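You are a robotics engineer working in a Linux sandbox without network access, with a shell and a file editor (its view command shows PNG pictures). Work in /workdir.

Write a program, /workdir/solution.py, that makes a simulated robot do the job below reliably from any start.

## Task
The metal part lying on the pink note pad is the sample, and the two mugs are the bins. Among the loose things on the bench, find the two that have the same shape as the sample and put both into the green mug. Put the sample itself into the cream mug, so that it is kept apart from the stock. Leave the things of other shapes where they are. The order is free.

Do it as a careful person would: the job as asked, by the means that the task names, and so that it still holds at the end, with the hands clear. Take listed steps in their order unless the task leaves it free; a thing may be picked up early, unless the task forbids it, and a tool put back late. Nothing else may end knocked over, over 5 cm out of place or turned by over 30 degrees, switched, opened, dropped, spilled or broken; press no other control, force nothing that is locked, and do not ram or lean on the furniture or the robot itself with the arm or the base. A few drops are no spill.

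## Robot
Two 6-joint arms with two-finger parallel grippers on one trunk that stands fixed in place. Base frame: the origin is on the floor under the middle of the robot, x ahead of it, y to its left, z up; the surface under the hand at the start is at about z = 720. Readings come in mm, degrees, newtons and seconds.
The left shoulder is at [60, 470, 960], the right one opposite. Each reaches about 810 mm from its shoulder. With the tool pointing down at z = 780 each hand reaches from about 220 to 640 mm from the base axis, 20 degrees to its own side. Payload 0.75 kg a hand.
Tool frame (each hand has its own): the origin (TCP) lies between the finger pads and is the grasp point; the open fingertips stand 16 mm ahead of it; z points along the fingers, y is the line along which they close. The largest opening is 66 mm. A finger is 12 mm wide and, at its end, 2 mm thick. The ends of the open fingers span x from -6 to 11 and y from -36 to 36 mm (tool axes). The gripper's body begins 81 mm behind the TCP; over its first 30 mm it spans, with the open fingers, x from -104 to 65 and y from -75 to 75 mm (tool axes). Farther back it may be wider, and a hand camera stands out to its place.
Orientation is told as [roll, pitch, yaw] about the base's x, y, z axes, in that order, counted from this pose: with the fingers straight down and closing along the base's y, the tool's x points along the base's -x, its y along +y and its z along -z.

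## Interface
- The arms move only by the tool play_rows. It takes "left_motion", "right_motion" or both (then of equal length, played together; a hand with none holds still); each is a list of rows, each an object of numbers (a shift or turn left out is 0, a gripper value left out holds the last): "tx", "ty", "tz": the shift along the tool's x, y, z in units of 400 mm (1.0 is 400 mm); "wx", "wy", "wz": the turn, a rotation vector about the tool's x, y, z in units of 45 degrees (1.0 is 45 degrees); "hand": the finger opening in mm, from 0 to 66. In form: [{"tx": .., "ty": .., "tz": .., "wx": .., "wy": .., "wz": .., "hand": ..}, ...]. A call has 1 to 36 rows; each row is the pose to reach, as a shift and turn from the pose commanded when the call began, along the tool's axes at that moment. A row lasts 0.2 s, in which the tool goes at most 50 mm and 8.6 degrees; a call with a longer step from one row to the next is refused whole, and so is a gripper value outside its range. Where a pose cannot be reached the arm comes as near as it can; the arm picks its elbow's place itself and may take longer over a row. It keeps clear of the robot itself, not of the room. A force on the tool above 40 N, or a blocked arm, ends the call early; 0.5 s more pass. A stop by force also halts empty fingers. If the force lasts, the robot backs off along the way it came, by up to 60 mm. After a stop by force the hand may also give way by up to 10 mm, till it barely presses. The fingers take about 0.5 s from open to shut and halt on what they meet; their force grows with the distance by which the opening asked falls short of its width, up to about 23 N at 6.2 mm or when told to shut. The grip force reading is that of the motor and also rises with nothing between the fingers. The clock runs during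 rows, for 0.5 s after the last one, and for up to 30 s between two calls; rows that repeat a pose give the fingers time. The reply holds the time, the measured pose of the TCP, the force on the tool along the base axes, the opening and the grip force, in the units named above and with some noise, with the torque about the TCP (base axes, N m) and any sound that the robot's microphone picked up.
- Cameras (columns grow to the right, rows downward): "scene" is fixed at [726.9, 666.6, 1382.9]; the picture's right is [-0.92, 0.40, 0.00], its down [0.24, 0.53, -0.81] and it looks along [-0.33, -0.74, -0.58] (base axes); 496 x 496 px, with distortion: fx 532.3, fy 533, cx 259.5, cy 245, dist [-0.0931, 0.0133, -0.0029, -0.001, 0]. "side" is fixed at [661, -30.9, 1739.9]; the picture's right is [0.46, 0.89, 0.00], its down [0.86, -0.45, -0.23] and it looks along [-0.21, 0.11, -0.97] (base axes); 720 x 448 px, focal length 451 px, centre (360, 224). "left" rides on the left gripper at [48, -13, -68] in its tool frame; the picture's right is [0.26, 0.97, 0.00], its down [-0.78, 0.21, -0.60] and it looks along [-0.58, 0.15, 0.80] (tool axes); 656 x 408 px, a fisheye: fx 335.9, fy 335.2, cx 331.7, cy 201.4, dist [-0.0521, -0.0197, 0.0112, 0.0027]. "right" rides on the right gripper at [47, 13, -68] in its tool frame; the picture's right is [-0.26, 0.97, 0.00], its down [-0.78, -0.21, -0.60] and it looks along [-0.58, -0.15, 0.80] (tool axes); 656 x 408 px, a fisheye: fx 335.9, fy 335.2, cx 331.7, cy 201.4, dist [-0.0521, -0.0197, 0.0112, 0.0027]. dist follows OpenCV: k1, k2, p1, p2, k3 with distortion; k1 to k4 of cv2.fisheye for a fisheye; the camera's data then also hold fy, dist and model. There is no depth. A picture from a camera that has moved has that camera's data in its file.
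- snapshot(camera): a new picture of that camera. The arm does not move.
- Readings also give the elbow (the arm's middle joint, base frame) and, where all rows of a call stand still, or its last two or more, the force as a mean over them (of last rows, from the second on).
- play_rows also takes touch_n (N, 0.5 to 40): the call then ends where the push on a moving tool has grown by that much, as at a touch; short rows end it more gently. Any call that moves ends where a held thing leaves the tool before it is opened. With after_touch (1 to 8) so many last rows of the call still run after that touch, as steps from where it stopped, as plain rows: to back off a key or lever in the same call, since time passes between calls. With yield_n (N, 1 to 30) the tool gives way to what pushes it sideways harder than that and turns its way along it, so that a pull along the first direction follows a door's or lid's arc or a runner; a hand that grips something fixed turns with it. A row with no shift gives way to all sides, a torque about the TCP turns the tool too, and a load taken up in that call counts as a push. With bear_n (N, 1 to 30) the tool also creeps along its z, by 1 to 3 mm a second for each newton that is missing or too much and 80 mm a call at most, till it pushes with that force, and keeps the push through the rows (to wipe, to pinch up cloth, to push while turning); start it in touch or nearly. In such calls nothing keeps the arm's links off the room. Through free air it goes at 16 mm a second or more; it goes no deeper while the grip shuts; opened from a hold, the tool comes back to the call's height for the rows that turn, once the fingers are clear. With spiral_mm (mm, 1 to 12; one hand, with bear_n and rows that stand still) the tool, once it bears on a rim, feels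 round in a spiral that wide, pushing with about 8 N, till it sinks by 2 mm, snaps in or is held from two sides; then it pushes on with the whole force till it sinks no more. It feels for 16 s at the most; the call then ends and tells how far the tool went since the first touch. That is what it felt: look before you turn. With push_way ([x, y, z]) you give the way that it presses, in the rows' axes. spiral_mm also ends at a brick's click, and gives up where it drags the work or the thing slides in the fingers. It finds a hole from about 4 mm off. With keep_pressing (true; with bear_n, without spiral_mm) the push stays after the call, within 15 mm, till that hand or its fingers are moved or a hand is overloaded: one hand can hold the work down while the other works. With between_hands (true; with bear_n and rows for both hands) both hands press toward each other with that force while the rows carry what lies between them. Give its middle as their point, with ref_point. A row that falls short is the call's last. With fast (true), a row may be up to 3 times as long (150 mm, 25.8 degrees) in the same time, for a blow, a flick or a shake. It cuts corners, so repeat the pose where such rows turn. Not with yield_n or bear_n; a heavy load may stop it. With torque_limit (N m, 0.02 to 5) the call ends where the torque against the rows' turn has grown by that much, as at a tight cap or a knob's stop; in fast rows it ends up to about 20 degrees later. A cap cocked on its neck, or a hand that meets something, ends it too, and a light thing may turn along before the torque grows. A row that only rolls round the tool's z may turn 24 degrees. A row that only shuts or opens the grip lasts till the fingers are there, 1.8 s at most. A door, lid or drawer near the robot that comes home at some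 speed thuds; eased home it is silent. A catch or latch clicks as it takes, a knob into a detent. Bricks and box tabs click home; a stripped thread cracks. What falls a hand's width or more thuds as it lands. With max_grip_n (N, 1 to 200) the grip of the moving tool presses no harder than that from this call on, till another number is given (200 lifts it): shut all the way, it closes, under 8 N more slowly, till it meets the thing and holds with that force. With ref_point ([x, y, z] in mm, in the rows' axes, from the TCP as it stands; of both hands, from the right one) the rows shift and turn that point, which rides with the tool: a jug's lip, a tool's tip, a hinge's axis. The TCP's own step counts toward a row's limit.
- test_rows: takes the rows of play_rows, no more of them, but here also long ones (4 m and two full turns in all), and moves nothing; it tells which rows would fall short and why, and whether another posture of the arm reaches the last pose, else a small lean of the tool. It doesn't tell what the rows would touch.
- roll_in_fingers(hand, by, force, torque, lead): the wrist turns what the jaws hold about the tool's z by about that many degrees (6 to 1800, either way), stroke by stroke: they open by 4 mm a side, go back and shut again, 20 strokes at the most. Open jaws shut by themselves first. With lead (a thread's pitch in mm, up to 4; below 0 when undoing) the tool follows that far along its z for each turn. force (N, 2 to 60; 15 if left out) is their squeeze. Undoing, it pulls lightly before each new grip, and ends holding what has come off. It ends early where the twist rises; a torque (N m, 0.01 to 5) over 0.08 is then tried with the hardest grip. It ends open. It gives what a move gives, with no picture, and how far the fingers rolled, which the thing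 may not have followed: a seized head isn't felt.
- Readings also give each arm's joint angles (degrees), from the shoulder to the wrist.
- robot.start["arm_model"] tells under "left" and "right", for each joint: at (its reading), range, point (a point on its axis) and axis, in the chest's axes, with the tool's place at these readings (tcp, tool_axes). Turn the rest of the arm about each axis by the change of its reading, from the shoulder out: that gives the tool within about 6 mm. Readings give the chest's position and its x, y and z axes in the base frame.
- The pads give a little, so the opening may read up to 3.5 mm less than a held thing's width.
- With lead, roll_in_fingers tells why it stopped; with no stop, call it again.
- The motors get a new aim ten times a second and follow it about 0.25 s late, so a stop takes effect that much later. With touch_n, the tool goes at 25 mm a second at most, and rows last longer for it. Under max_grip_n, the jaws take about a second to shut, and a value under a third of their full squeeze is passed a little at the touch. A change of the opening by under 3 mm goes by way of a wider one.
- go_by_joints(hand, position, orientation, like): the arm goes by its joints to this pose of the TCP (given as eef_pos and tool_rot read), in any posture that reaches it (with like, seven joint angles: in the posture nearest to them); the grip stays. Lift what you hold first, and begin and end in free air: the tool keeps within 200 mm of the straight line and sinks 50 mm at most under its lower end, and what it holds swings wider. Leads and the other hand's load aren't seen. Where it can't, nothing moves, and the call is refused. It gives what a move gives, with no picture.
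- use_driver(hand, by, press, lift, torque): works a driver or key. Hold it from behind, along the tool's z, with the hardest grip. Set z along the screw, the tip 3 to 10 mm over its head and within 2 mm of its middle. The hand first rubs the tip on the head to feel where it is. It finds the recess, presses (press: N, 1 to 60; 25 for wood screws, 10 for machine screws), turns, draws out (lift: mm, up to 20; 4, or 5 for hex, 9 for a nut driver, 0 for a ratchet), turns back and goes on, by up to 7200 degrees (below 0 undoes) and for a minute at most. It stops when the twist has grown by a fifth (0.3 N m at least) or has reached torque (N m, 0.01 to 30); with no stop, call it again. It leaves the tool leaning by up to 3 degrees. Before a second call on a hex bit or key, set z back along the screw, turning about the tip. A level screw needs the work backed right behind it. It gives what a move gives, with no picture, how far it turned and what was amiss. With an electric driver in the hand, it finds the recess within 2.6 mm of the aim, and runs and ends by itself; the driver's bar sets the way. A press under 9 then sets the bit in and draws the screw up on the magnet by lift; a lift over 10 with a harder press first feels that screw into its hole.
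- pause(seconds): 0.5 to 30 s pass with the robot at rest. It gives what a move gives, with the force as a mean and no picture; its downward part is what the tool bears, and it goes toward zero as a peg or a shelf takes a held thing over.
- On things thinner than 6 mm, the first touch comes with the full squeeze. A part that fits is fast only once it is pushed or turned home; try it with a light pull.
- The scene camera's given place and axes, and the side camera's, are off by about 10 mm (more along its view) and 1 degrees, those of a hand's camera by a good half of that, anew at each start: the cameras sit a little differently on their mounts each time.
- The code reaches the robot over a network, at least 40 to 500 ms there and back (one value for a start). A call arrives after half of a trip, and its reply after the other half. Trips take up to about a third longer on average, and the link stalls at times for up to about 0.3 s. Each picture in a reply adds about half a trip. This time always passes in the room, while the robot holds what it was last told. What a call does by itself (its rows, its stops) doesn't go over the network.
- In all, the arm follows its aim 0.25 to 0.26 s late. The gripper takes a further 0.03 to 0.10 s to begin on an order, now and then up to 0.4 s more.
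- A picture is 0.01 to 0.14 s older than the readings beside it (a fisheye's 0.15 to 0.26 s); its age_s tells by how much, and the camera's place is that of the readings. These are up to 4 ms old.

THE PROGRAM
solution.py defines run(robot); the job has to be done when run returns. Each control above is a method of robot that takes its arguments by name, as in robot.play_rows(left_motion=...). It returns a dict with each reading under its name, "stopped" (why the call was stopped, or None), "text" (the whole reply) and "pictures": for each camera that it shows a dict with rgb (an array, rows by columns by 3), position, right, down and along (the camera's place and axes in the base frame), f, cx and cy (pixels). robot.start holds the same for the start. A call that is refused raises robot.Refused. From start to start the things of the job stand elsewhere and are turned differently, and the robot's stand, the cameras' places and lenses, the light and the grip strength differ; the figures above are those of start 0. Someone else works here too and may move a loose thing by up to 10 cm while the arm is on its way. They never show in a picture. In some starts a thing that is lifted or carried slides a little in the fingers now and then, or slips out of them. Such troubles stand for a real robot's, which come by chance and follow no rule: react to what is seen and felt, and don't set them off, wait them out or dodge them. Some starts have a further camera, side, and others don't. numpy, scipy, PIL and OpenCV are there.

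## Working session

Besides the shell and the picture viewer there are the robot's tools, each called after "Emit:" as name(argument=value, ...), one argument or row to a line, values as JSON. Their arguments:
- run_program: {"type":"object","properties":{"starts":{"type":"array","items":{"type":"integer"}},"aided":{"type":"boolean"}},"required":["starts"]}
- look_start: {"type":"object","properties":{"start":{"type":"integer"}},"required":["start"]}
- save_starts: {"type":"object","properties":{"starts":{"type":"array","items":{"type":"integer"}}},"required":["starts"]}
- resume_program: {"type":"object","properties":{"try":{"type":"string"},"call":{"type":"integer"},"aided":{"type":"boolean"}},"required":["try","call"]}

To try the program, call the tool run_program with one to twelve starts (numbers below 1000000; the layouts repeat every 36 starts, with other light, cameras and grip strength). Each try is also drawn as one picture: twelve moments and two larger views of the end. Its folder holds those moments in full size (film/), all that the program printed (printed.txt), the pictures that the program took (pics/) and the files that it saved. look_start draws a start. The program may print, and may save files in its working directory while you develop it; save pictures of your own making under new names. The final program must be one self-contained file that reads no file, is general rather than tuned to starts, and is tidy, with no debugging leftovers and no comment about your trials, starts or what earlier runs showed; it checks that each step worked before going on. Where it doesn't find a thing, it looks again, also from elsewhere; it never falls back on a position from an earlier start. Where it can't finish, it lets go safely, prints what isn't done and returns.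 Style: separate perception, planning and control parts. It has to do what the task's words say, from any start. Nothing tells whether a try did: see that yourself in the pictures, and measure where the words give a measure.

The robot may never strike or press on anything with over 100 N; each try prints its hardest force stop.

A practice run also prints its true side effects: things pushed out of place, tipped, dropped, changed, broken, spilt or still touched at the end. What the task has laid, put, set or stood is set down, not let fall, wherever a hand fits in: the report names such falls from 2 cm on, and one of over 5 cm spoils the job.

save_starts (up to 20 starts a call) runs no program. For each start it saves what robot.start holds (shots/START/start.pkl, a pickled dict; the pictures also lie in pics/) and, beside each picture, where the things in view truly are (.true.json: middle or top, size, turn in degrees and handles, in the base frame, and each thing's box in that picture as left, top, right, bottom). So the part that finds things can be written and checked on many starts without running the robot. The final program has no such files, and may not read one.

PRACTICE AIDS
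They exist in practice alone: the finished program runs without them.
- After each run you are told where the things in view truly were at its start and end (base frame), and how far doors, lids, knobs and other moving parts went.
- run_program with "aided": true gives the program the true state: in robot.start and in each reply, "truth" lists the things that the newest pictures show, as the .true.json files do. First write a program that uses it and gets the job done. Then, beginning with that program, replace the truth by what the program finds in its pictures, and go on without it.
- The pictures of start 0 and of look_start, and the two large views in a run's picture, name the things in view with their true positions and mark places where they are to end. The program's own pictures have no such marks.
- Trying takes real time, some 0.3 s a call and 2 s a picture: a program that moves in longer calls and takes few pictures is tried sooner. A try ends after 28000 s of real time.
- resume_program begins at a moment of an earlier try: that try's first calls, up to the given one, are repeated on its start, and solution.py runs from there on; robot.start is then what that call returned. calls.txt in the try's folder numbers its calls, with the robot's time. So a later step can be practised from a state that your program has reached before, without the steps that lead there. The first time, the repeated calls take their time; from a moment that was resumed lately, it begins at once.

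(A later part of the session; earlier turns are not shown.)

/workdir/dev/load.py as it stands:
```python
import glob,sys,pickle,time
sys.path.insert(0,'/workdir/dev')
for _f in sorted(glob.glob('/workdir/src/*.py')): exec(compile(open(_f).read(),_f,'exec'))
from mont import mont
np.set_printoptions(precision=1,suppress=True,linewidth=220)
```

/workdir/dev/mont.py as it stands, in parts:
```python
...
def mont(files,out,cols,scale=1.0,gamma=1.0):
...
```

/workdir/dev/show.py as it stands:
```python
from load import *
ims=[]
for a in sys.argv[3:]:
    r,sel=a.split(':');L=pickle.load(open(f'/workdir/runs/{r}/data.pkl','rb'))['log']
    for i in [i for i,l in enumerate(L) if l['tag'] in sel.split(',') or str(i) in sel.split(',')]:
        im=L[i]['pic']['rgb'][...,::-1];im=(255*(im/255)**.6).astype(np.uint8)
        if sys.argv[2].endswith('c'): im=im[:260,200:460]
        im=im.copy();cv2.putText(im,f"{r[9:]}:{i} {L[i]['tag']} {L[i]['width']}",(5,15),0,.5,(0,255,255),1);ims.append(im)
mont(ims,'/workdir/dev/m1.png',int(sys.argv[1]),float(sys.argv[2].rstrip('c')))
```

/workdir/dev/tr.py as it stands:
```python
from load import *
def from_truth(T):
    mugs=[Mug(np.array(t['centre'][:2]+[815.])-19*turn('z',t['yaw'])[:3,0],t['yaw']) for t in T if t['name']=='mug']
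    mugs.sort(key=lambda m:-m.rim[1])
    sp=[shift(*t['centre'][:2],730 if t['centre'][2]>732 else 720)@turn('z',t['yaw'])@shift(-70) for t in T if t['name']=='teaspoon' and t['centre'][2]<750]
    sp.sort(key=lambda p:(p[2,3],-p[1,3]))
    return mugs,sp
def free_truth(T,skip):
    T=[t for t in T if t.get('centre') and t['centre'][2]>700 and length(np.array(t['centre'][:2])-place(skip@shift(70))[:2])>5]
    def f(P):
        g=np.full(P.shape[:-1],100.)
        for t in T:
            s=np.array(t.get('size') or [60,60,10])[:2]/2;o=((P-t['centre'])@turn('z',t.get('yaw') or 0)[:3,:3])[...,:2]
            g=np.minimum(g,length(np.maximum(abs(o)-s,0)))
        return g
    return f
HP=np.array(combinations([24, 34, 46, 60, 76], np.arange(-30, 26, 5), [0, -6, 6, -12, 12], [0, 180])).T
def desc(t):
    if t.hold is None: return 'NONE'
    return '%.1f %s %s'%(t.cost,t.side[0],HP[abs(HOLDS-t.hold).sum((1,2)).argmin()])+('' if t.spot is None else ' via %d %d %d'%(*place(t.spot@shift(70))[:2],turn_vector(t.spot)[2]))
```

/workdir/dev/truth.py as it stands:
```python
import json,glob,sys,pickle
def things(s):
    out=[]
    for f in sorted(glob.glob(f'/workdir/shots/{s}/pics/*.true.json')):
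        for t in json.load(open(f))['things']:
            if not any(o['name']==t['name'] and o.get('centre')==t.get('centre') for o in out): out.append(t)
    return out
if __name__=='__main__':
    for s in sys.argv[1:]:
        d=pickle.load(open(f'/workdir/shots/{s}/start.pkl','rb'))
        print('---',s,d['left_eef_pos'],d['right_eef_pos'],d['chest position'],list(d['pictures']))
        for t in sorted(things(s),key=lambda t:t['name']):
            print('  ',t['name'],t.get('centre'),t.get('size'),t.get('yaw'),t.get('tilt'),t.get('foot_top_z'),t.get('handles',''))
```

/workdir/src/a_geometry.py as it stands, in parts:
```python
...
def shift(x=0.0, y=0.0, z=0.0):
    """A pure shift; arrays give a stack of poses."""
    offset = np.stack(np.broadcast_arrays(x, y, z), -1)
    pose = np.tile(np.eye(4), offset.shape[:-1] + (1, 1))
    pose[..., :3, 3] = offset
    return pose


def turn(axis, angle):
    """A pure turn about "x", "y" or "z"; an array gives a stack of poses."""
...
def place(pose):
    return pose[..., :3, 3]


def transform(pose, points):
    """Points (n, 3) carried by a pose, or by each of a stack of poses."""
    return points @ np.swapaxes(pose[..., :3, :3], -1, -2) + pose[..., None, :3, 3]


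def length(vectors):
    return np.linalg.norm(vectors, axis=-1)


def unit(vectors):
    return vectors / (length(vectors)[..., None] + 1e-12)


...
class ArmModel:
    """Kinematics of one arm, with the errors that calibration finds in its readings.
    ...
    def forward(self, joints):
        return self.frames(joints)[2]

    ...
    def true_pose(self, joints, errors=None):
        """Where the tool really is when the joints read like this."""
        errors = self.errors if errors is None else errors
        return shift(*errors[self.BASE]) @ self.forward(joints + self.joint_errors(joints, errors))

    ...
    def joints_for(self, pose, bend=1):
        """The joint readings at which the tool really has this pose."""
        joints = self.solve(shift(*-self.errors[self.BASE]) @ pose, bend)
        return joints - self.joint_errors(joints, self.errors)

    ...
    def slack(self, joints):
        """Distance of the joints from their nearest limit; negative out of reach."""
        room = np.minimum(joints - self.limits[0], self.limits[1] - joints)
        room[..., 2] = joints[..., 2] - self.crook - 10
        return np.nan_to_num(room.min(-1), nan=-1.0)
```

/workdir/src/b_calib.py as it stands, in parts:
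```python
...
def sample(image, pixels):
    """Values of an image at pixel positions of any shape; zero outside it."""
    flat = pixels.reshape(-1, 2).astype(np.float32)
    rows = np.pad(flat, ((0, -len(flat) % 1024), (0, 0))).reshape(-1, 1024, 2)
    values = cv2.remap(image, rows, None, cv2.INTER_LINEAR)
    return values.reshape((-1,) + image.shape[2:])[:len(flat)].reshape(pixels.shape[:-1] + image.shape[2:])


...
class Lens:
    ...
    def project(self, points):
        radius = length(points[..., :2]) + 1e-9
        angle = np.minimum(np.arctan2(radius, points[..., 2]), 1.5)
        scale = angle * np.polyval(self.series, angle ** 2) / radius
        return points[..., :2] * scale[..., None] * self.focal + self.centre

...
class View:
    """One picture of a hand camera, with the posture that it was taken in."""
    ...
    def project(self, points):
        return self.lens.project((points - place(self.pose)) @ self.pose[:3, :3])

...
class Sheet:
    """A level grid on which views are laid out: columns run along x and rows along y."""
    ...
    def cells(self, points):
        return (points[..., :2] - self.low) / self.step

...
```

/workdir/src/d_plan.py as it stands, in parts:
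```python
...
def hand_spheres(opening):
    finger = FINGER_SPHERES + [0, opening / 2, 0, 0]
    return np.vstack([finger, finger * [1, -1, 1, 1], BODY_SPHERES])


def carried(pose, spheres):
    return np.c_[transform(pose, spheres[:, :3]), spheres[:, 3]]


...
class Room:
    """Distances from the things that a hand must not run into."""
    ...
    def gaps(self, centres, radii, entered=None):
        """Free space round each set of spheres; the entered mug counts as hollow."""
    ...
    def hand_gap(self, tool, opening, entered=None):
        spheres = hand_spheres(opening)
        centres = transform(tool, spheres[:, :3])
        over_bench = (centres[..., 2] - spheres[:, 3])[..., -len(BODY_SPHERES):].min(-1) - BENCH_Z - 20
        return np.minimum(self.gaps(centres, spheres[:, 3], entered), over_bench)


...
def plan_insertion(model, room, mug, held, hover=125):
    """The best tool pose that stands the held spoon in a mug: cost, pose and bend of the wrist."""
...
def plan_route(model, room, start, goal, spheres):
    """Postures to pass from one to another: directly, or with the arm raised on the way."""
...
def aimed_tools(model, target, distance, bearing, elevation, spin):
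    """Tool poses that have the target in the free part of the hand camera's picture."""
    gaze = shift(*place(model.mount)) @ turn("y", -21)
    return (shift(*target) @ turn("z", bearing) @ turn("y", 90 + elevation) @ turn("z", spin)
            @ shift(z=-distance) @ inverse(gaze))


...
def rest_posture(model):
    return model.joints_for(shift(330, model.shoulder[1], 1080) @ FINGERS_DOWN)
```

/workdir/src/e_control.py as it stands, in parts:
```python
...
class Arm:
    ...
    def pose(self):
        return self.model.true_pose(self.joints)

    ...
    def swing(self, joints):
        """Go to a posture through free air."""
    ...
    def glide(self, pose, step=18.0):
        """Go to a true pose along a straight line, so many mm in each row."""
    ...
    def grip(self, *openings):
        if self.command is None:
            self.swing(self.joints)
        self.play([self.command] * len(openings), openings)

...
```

View /workdir/dev/m1.png

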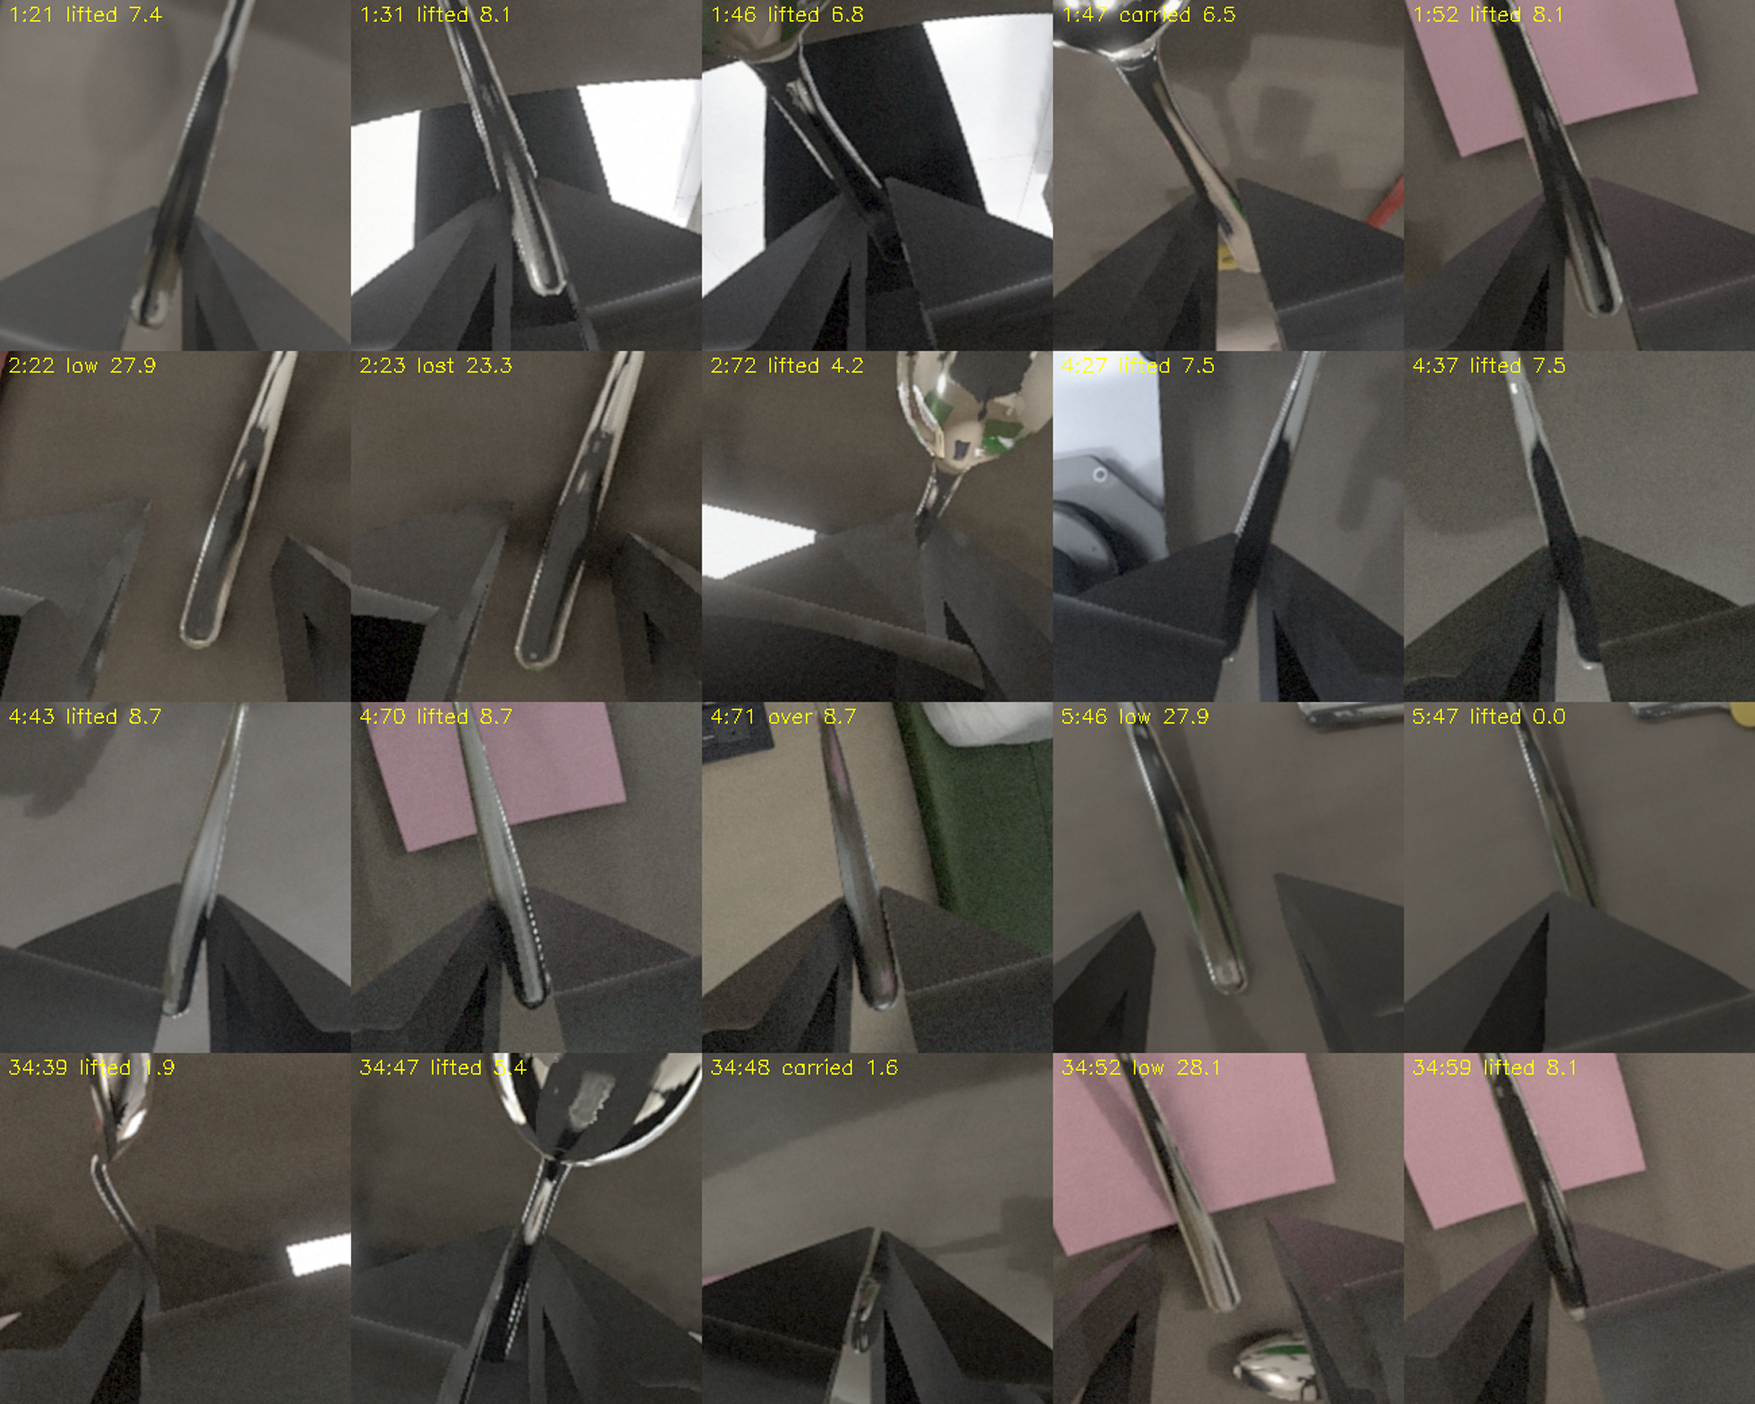

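```bash
cd /workdir; cp solution.py dev/aided1.py; cat > dev/spy.py <<'EOF'
from tr import *
class Spy:
    def __init__(s,r): s.r=r;s.start=r.start;s.Refused=r.Refused;s.truth=r.start.get('truth');s.log=open('spy.txt','w');s.n=0
    def __getattr__(s,n):
        def f(**k):
            o=getattr(s.r,n)(**k);s.n+=1
            if 'truth' in o: s.truth=o['truth']
            if n=='snapshot': s.pic=o['pictures'][k['camera']]
            else: s.last=o
            sd=k.get('hand',k.get('camera',list(k)[0])).split('_')[0]
            print(s.n,n,sd,o.get('time_s'),o['stopped'] or '',*[o.get(sd+x,'') for x in('_eef_pos','_force','_gripper_width')],*[(t['name'][0],*map(int,t['centre']),int(t['yaw']),t['tilt']) for t in o.get('truth',[]) if t['name'] in('mug','teaspoon')],file=s.log,flush=True)
            return o
        return f
def hold(d,t,r=0,f=0): return shift(x=d)@turn('x',r)@turn('y',-t)@turn('x',180)@turn('z',f)@inverse(FINGERTIP)
EOF
cat > solution.py <<'EOF'
import sys; sys.path.insert(0,'/workdir/dev')
from spy import *
def run(robot):
    robot=Spy(robot);A={s:Arm(robot,s) for s in SIDES};LOG=[]
    cal=pickle.load(open('/workdir/runs/005_start0/data.pkl','rb'))['cal']
    for s in SIDES: A[s].model.mount,A[s].model.errors=cal[s]
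    def look(a,tag,**k):
        v=a.look();LOG.append(dict(tag=tag,side=a.side,pic=robot.pic,joints=a.joints,width=a.width,truth=robot.truth,poses={s:A[s].pose for s in SIDES},**k));return v
    a=A['left'];A['right'].swing(rest_posture(A['right'].model));m=a.model
    def sp(): return min([t for t in robot.truth if t['name']=='teaspoon'],key=lambda t:abs(t['centre'][1]-207))
    try:
        for tg,ds,be,el in(((462,207,727),130,-90,25),((462,207,727),130,-90,40),((462,207,727),150,-90,90)):
            T=aimed_tools(m,tg,ds,be,el,0);q=m.joints_for(T);print(q,place(T),Room([]).hand_gap(T,66))
            if m.slack(q)>0:
                try: a.swing(m.joints_for(shift(z=60)@T));a.swing(q);look(a,'side');a.swing(m.joints_for(shift(z=60)@T))
                except Exception as e: print(e)
        for d,tl in[(24,10),(35,10),(45,10),(55,10),(65,10),(35,22),(45,22),(55,22),(35,-5),(45,-5),(55,-5)]:
            t=sp();p=shift(*t['centre'][:2],720)@turn('z',t['yaw'])@shift(-70);G=p@hold(d,tl);S=shift(452,207,720)@shift(-70)@hold(d,tl)
            if m.slack(m.joints_for(shift(z=45)@G))<0: continue
            a.swing(m.joints_for(shift(z=45)@G));a.opening=24;a.glide(shift(z=8)@G,10);print('\n',d,tl,place(a.pose)-place(G),end=' ');look(a,'low')
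            a.glide(shift(z=-1.5)@G,3);print(place(a.pose)-place(G),robot.last['left_force'][2],end=' ')
            a.grip(16,0,0)
            def st(): t=sp();print(a.width,transform(inverse(a.pose@inverse(hold(d,tl))),np.array([t['centre']]))[0].round(),t['tilt'],end=' ')
            a.glide(shift(z=30)@G);st();look(a,'lifted')
            for k in range(3): a.glide(shift(-30,0,45)@G,25);a.glide(shift(z=25)@S,25)
            robot.pause(seconds=15);st();look(a,'later')
            a.glide(shift(z=8)@S);a.glide(S,3);a.grip(14,24,24);a.glide(shift(z=45)@S)
    finally:
        pickle.dump(dict(start=robot.start,log=LOG,cal=cal),open('data.pkl','wb'))
EOF
```

```text
(no output)
```

Emit:
run_program(
  starts=[0],
  aided=true,
)

```text
start 0: the program crashed; ended at 270 s after 136 calls; force stops 0; side effects: none; picture: runs/007_start0/film.png
truly, at the start (base frame, mm): teaspoon middle [462.0, 207.0, 727.0], turned 1.0 degrees; mug middle [612.0, 229.0, 767.0], turned -75.0 degrees; teaspoon middle [316.0, -15.0, 727.0], turned -151.0 degrees; teaspoon middle [495.0, -170.0, 736.0], turned -90.0 degrees; mug middle [652.0, -118.0, 767.0], turned 48.0 degrees; usb stick middle [345.0, -120.0, 724.0], turned -90.0 degrees; pencil middle [360.0, 150.0, 724.0], turned -5.0 degrees; sticky notes middle [495.0, -170.0, 725.0], turned -90.0 degrees; room key middle [415.0, 70.0, 721.0], turned -90.0 degrees; marker pen middle [400.0, 340.0, 729.0], turned -10.0 degrees
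truly, at the end (base frame, mm): teaspoon middle [447.0, 210.0, 727.0], turned 0.0 degrees; mug middle [612.0, 229.0, 767.0], turned -75.0 degrees; teaspoon middle [316.0, -15.0, 727.0], turned -151.0 degrees; teaspoon middle [495.0, -170.0, 736.0], turned -90.0 degrees; mug middle [652.0, -118.0, 767.0], turned 48.0 degrees; pencil middle [360.0, 150.0, 724.0], turned -5.0 degrees; marker pen middle [400.0, 340.0, 729.0], turned -10.0 degrees; room key middle [415.0, 70.0, 721.0], turned -90.0 degrees; front left coiled white cable wide plug middle [706.0, 239.0, 735.0], turned 36.0 degrees; coiled ivory cable small plug middle [718.0, 154.0, 732.0], turned -163.0 degrees; usb stick middle [345.0, -120.0, 724.0], turned -90.0 degrees; front left coiled white cable middle [726.0, 238.0, 727.0]; front left coiled white cable small plug middle [730.0, 261.0, 734.0], turned 56.0 degrees; coiled ivory cable middle [737.0, 176.0, 727.0]; coiled ivory cable wide plug middle [758.0, 171.0, 735.0], turned -150.0 degrees; back left coiled white cable small plug middle [766.0, 258.0, 737.0], turned 152.0 degrees
truly, parts that move: left bench drawer slides from 0 (shut) to 360 (open) mm: 0 at the start, 0 to 0 on the way, 0 at the end
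[-11.3  41.  101.5 -66.6  50.7 129.6] [475.7 242.4 764.1] 25.186776520023045
[-18.1  37.2  98.6 -44.6  44.6 104.8] [475.7 231.6 772. ] 56.196617416037384
[-39.6  50.6  63.1  14.3  82.4  46.8] [475.7 188.3 794.8] 90.10650890471311

 24 10 [-1.   0.8  7.5] [ 0.4  0.9 -0.1] 9.5 8.4 [69. -0.  7.] 0 8.4 [72. -2.  8.] 0 
 35 10 [-0.   0.9  7.4] [0.5 0.3 0. ] 9.7 7.5 [69. -0.  8.] 2 7.5 [71. -1.  5.] 3 
 45 10 [-0.4  1.1  9. ] [ 0.2  0.6 -0.1] 9.5 7.0 [69. -1.  8.] 5 7.0 [72. -2.  8.] 5 
 55 10 [ 0.2 -0.7  8.8] [ 0.3 -0.4 -0.2] 8.0 6.4 [69. -1.  8.] 4 6.4 [71. -1.  8.] 4 
 65 10 [ 0.3 -0.3  9. ] [ 0.1 -0.1 -0. ] 7.9 5.8 [69. -0.  8.] 4 5.8 [71. -1.  7.] 5 
 35 22 [-1.6 -0.6  7.9] [ 0.5 -1.2  0.9] 10.6 0.0 [ 68.   4. -24.] 13 Traceback (most recent call last):
  File "<frozen runpy>", line 203, in _run_module_as_main
  File "<frozen runpy>", line 88, in _run_code
  File "solution.py", line 25, in run
    for k in range(3): a.glide(shift(-30,0,45)@G,25);a.glide(shift(z=25)@S,25)
                       ~~~~~~~^^^^^^^^^^^^^^^^^^^^^^
  File "/workdir/src/e_control.py", line 83, in glide
    self.play(commands + commands[-1:])
    ~~~~~~~~~^^^^^^^^^^^^^^^^^^^^^^^^^^
  File "/workdir/src/e_control.py", line 66, in play
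    self.finish(self.robot.play_rows(**{self.side + "_motion": rows}), last)
    ~~~~~~~~~~~^^^^^^^^^^^^^^^^^^^^^^^^^^^^^^^^^^^^^^^^^^^^^^^^^^^^^^^^^^^^^
  File "/workdir/src/e_control.py", line 52, in finish
    raise Setback(f"the {self.side} arm stopped: {reply['stopped']}")
load.Setback: the left arm stopped: stopped in row 1 (left hand): the held thing left the tool; the commanded pose is now the measured one
```

```bash
cd /workdir/dev; cat >> tr.py <<'EOF'
def load_run(r):
    d=pickle.load(open(f'/workdir/runs/{r}/data.pkl','rb'));M={s:ArmModel(d['start'],s) for s in SIDES}
    for s in SIDES: M[s].mount,M[s].errors=d['cal'][s]
    V=[View(l['pic'],M[l['side']],l['joints'],l['width']) for l in d['log']]
    return d,M,V,d['log']
def gam(rgb,g=.6): return (255*(np.clip(rgb,0,255)[...,::-1]/255)**g).astype(np.uint8).copy()
EOF
cat > t_prof.py <<'EOF'
from tr import *
d,M,V,L=load_run('007_start0');P=shift(462,207,720)@turn('z',1)@shift(-70);ims=[];k=10
for v,plane in((V[0],'xz'),(V[1],'xz'),(V[2],'xy')):
    x,w=np.meshgrid(np.arange(-10,150,1/k),np.arange(24,-20,-1/k))
    X=np.stack([x,0*x,w] if plane=='xz' else [x,w,0*x+8],-1)
    im=gam(sample(v.rgb,v.project(transform(P,X.reshape(-1,3)).reshape(X.shape))),.5)
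    for a in range(0,150,10):
        cv2.putText(im,str(a),((a+10)*k,15),0,.5,(0,255,255))
        for b in range(-15,25,5): cv2.circle(im,((a+10)*k,(24-b)*k),2 if b==0 else 1,(0,255,0),-1)
    ims.append(im)
mont(ims,'m2.png',1)
EOF
python3 t_prof.py; python3 show.py 5 1.3c 007_start0:later,18,19; tail -8 ../runs/007_start0/spy.txt | cut -c1-150
```

```text
129 pause seconds 260.8     ('t', 450, 207, 727, 1, 5) ('m', 612, 229, 767, -75, 0) ('t', 316, -15, 727, -151, 0) ('t', 495, -170, 736, -90, 1) ('m', 
130 snapshot left None     ('t', 450, 207, 727, 1, 5) ('m', 612, 229, 767, -75, 0) ('t', 316, -15, 727, -151, 0) ('t', 495, -170, 736, -90, 1) ('m', 6
131 play_rows left 263.3  [408.2, 216.4, 736.2] [-8.3, 5.7, 10.6] 23.8 ('t', 450, 207, 727, 1, 5) ('m', 612, 229, 767, -75, 0) ('t', 316, -15, 727, -1
132 play_rows left 265.0  [409.9, 217.7, 736.2] [-4.3, 4.7, 8.9] 7.5 ('t', 452, 207, 728, 1, 4) ('m', 612, 229, 767, -75, 0) ('t', 316, -15, 727, -151
133 play_rows left 266.5  [406.1, 216.6, 765.7] [8.6, -8.6, -10.5] 0.0 ('t', 447, 210, 727, 0, 13) ('m', 612, 229, 767, -75, 0) ('t', 316, -15, 727, -
134 pause seconds 267.9     ('t', 447, 210, 727, 0, 13) ('m', 612, 229, 767, -75, 0) ('t', 316, -15, 727, -151, 0) ('t', 495, -170, 736, -90, 1) ('m',
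135 snapshot left None     ('t', 447, 210, 727, 0, 13) ('m', 612, 229, 767, -75, 0) ('t', 316, -15, 727, -151, 0) ('t', 495, -170, 736, -90, 1) ('m', 
136 play_rows left 269.5 stopped in row 1 (left hand): the held thing left the tool; the commanded pose is now the measured one [403.4, 217.4, 768.1] 
```

View /workdir/dev/m2.png

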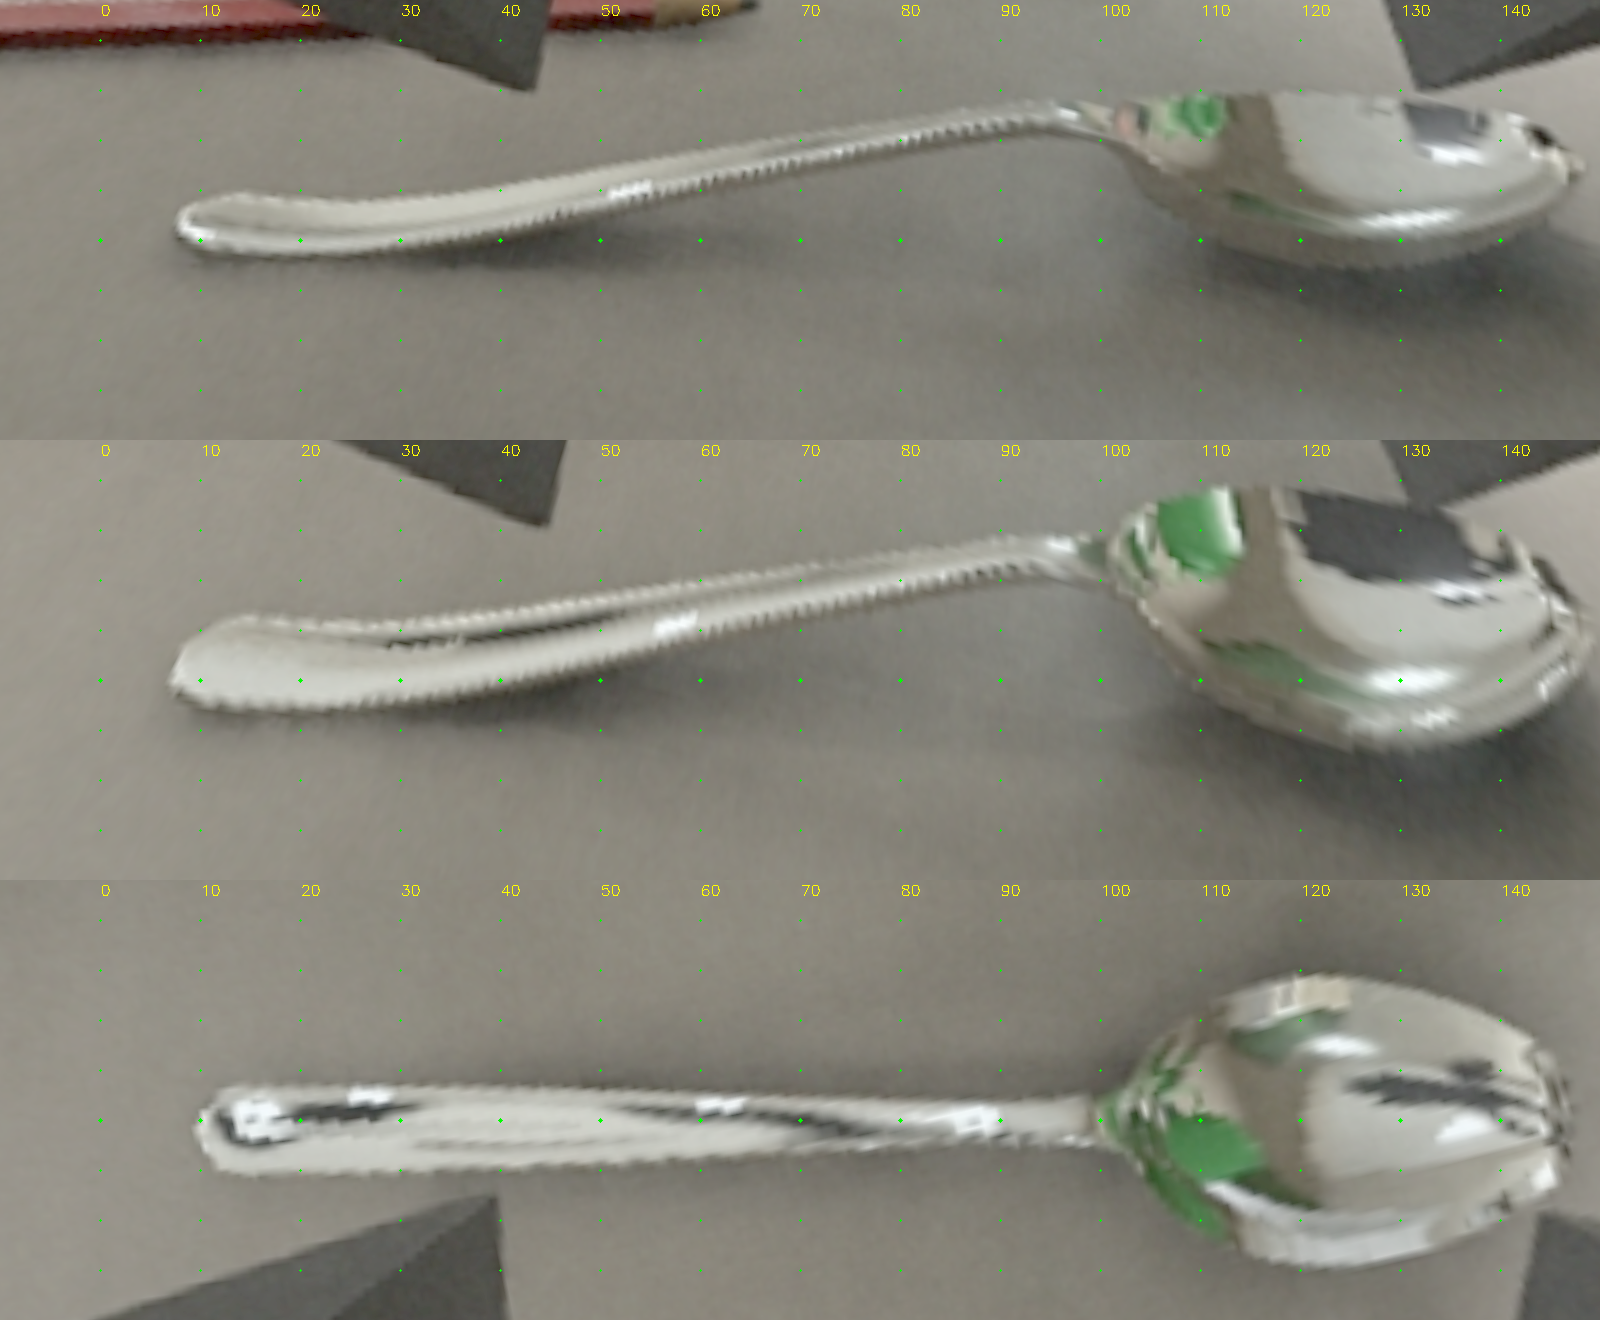

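```bash
cd /workdir/dev; cat > t_fuse.py <<'EOF'
from tr import *
ims=[]
for r in sys.argv[1:]:
    d,M,V,L=load_run(r);sh=Sheet((120,-380),(760,420),1,726);S=[]
    for v in V[:18]:
        u,ok=sh.lay(v,40);I=np.log(sample(v.rgb.astype(np.float32),u)+8);I[~ok]=np.nan;S.append(I)
    S=np.array(S)
    import warnings;warnings.simplefilter('ignore')
    for it in range(3):
        m=np.nanmedian(S[:,::8,::8],0);S-=np.nan_to_num(np.nanmedian(S[:,::8,::8]-m,(1,2)))[:,None,None]
    im=gam(np.nan_to_num(np.exp(np.nanmedian(S,0))-8))
    T={(t['name'],*t['centre']):t for l in L[:18] for t in l['truth'] or [] if t.get('size') and 'plug' not in t['name']}
    for t in T.values():
        c=transform(shift(*t['centre'])@turn('z',t['yaw']),np.array([[1,1,0],[1,-1,0],[-1,-1,0],[-1,1,0]])*np.array(t['size'])/2)
        cv2.polylines(im,[sh.cells(c).round().astype(np.int32)],True,(0,255,0),1)
    ims.append(im)
mont(ims,'m1.png',3)
EOF
python3 t_fuse.py 005_start0 006_start1 006_start2 006_start4 006_start5 006_start34
```

```text
(no output)
```

View /workdir/dev/m1.png

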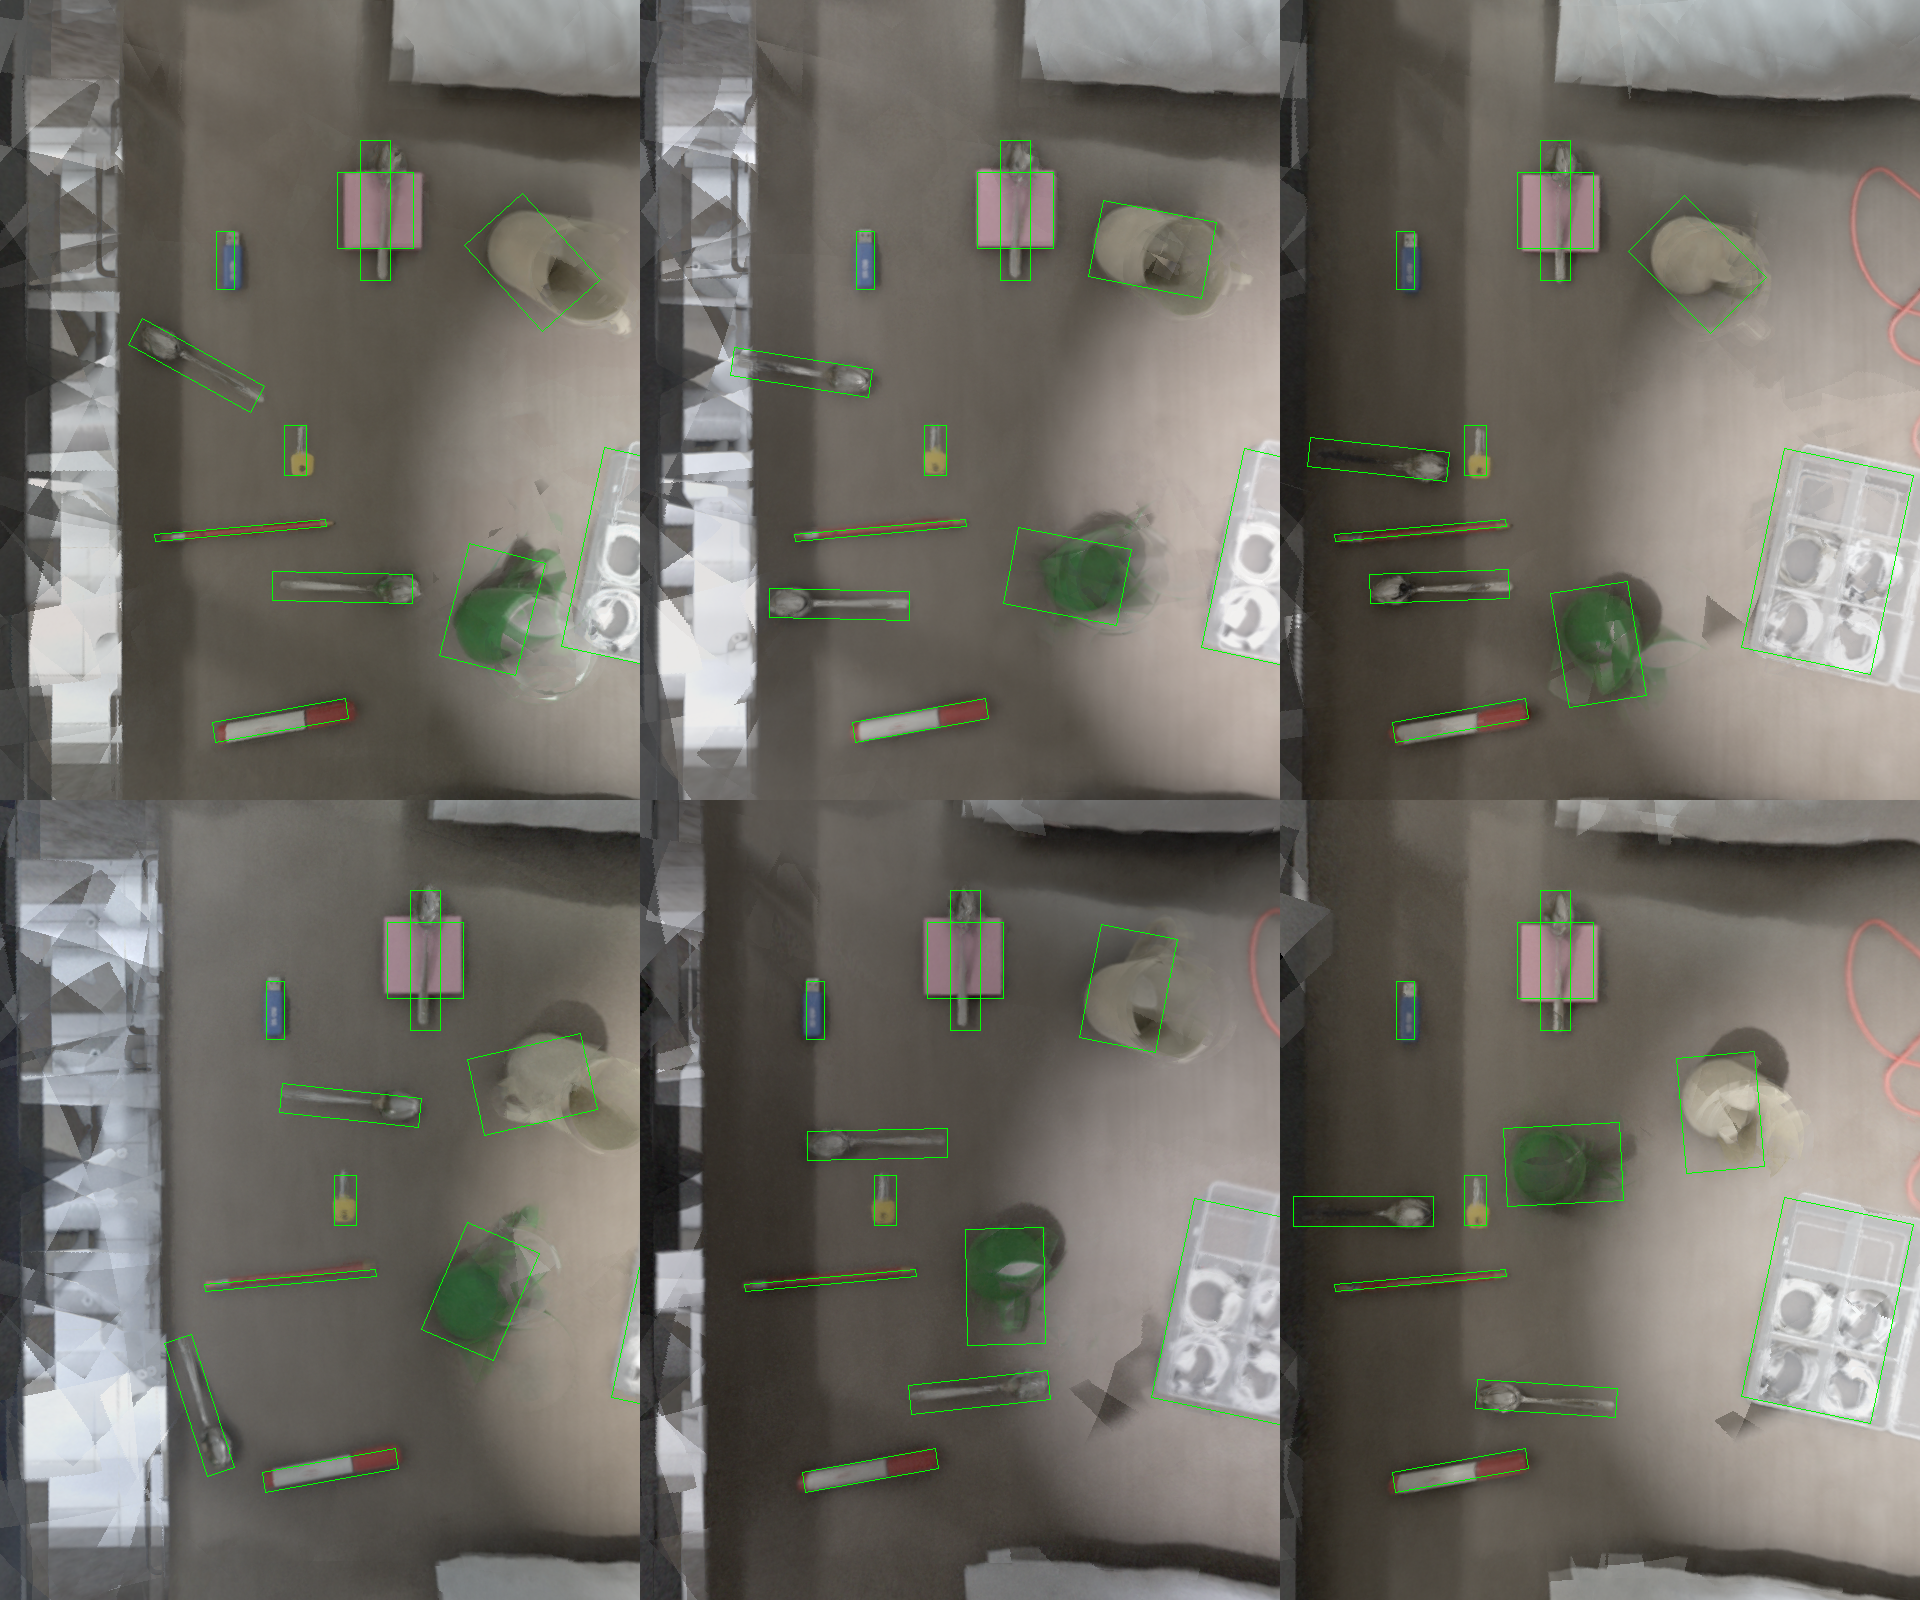

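```bash
cd /workdir/dev; cat > t_ref.py <<'EOF'
from tr import *
from truth import things
for r,i,s in(('006_start3',41,3),('006_start34',59,34),('006_start3',49,3),('006_start2',80,2)):
    d,M,V,L=load_run(r);mugs,sp=from_truth(things(s));m=M['right'];h=L[i]['held'];room=Room(mugs)
    c,T,b=plan_insertion(m,room,mugs[1],h);qi=m.joints_for(shift(z=125)@T,b);q0=L[i]['joints']
    S=np.vstack([hand_spheres(0),carried(inverse(h),SPOON_SPHERES)]);R=[q0]+plan_route(m,room,q0,qi,S);print(r,c)
    for a,b in zip(R,R[1:]):
        P=place(m.forward(np.linspace(a,b,30)));u=unit(P[-1]-P[0]);print('  ',a,b,P[0],P[-1],'off %.0f sink %.0f'%(length(np.cross(P-P[0],u)).max(),min(P[0,2],P[-1,2])-P[:,2].min()), room.gaps(transform(m.true_pose(np.linspace(a,b,30)),S[:,:3]),S[:,3]).min())
EOF
python3 t_ref.py; grep -A3 'LOOK 41' ../runs/006_start3/spy.txt | cut -c1-60; python3 show.py 3 .9 006_start4:44,47,49,53,55,56,71,72,73
```

```text
006_start3 1.9814674386217097
   [ 42.4  35.   92.7  -3.9  56.8 -43.4] [  55.3   28.2   99.2 -100.2   55.9  127.7] [ 394.3 -180.2  789.3] [ 500.8 -119.6  968.9] off 56 sink 0 19.525749395664626
006_start34 2.5560342233409394
   [ 39.4  32.7  95.8   4.2  53.2 -43.2] [ 48.2  37.7  80.1 -90.2  50.2 119.5] [ 393.2 -181.   793.8] [ 580.3 -117.4  961.9] off 54 sink 0 19.827968372845838
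006_start3 1.9814674386217097
   [ 41.5  34.6  95.6  -4.   54.  -43.1] [ 48.4  23.4  97.4 -52.1  55.   42.3] [ 392.4 -190.6  780.6] [ 474.1 -197.9  912.9] off 13 sink 0 45.229912928565575
   [ 48.4  23.4  97.4 -52.1  55.   42.3] [  55.3   28.2   99.2 -100.2   55.9  127.7] [ 474.1 -197.9  912.9] [ 500.8 -119.6  968.9] off 14 sink 0 31.190824274089408
006_start2 1.4069444444444446
   [ 50.4  46.7  70.8 -10.8  75.9 -37.1] [ 52.5  36.4  68.4 -40.6  78.   33.1] [ 394.2 -122.8  792.4] [ 476.4 -136.2  935.5] off 7 sink 0 44.594551575037706
   [ 52.5  36.4  68.4 -40.6  78.   33.1] [ 54.6  42.   66.1 -70.3  80.1 103.4] [ 476.4 -136.2  935.5] [ 525.6 -135.4  976.3] off 7 sink 0 31.698509446077026
LOOK 41 lifted
143 pause seconds 224.0 None [('t', [503.0, 51.0, 795.0], 11
144 snapshot right None None [('t', [503.0, 51.0, 795.0], 11
LOOK 42 lost
```

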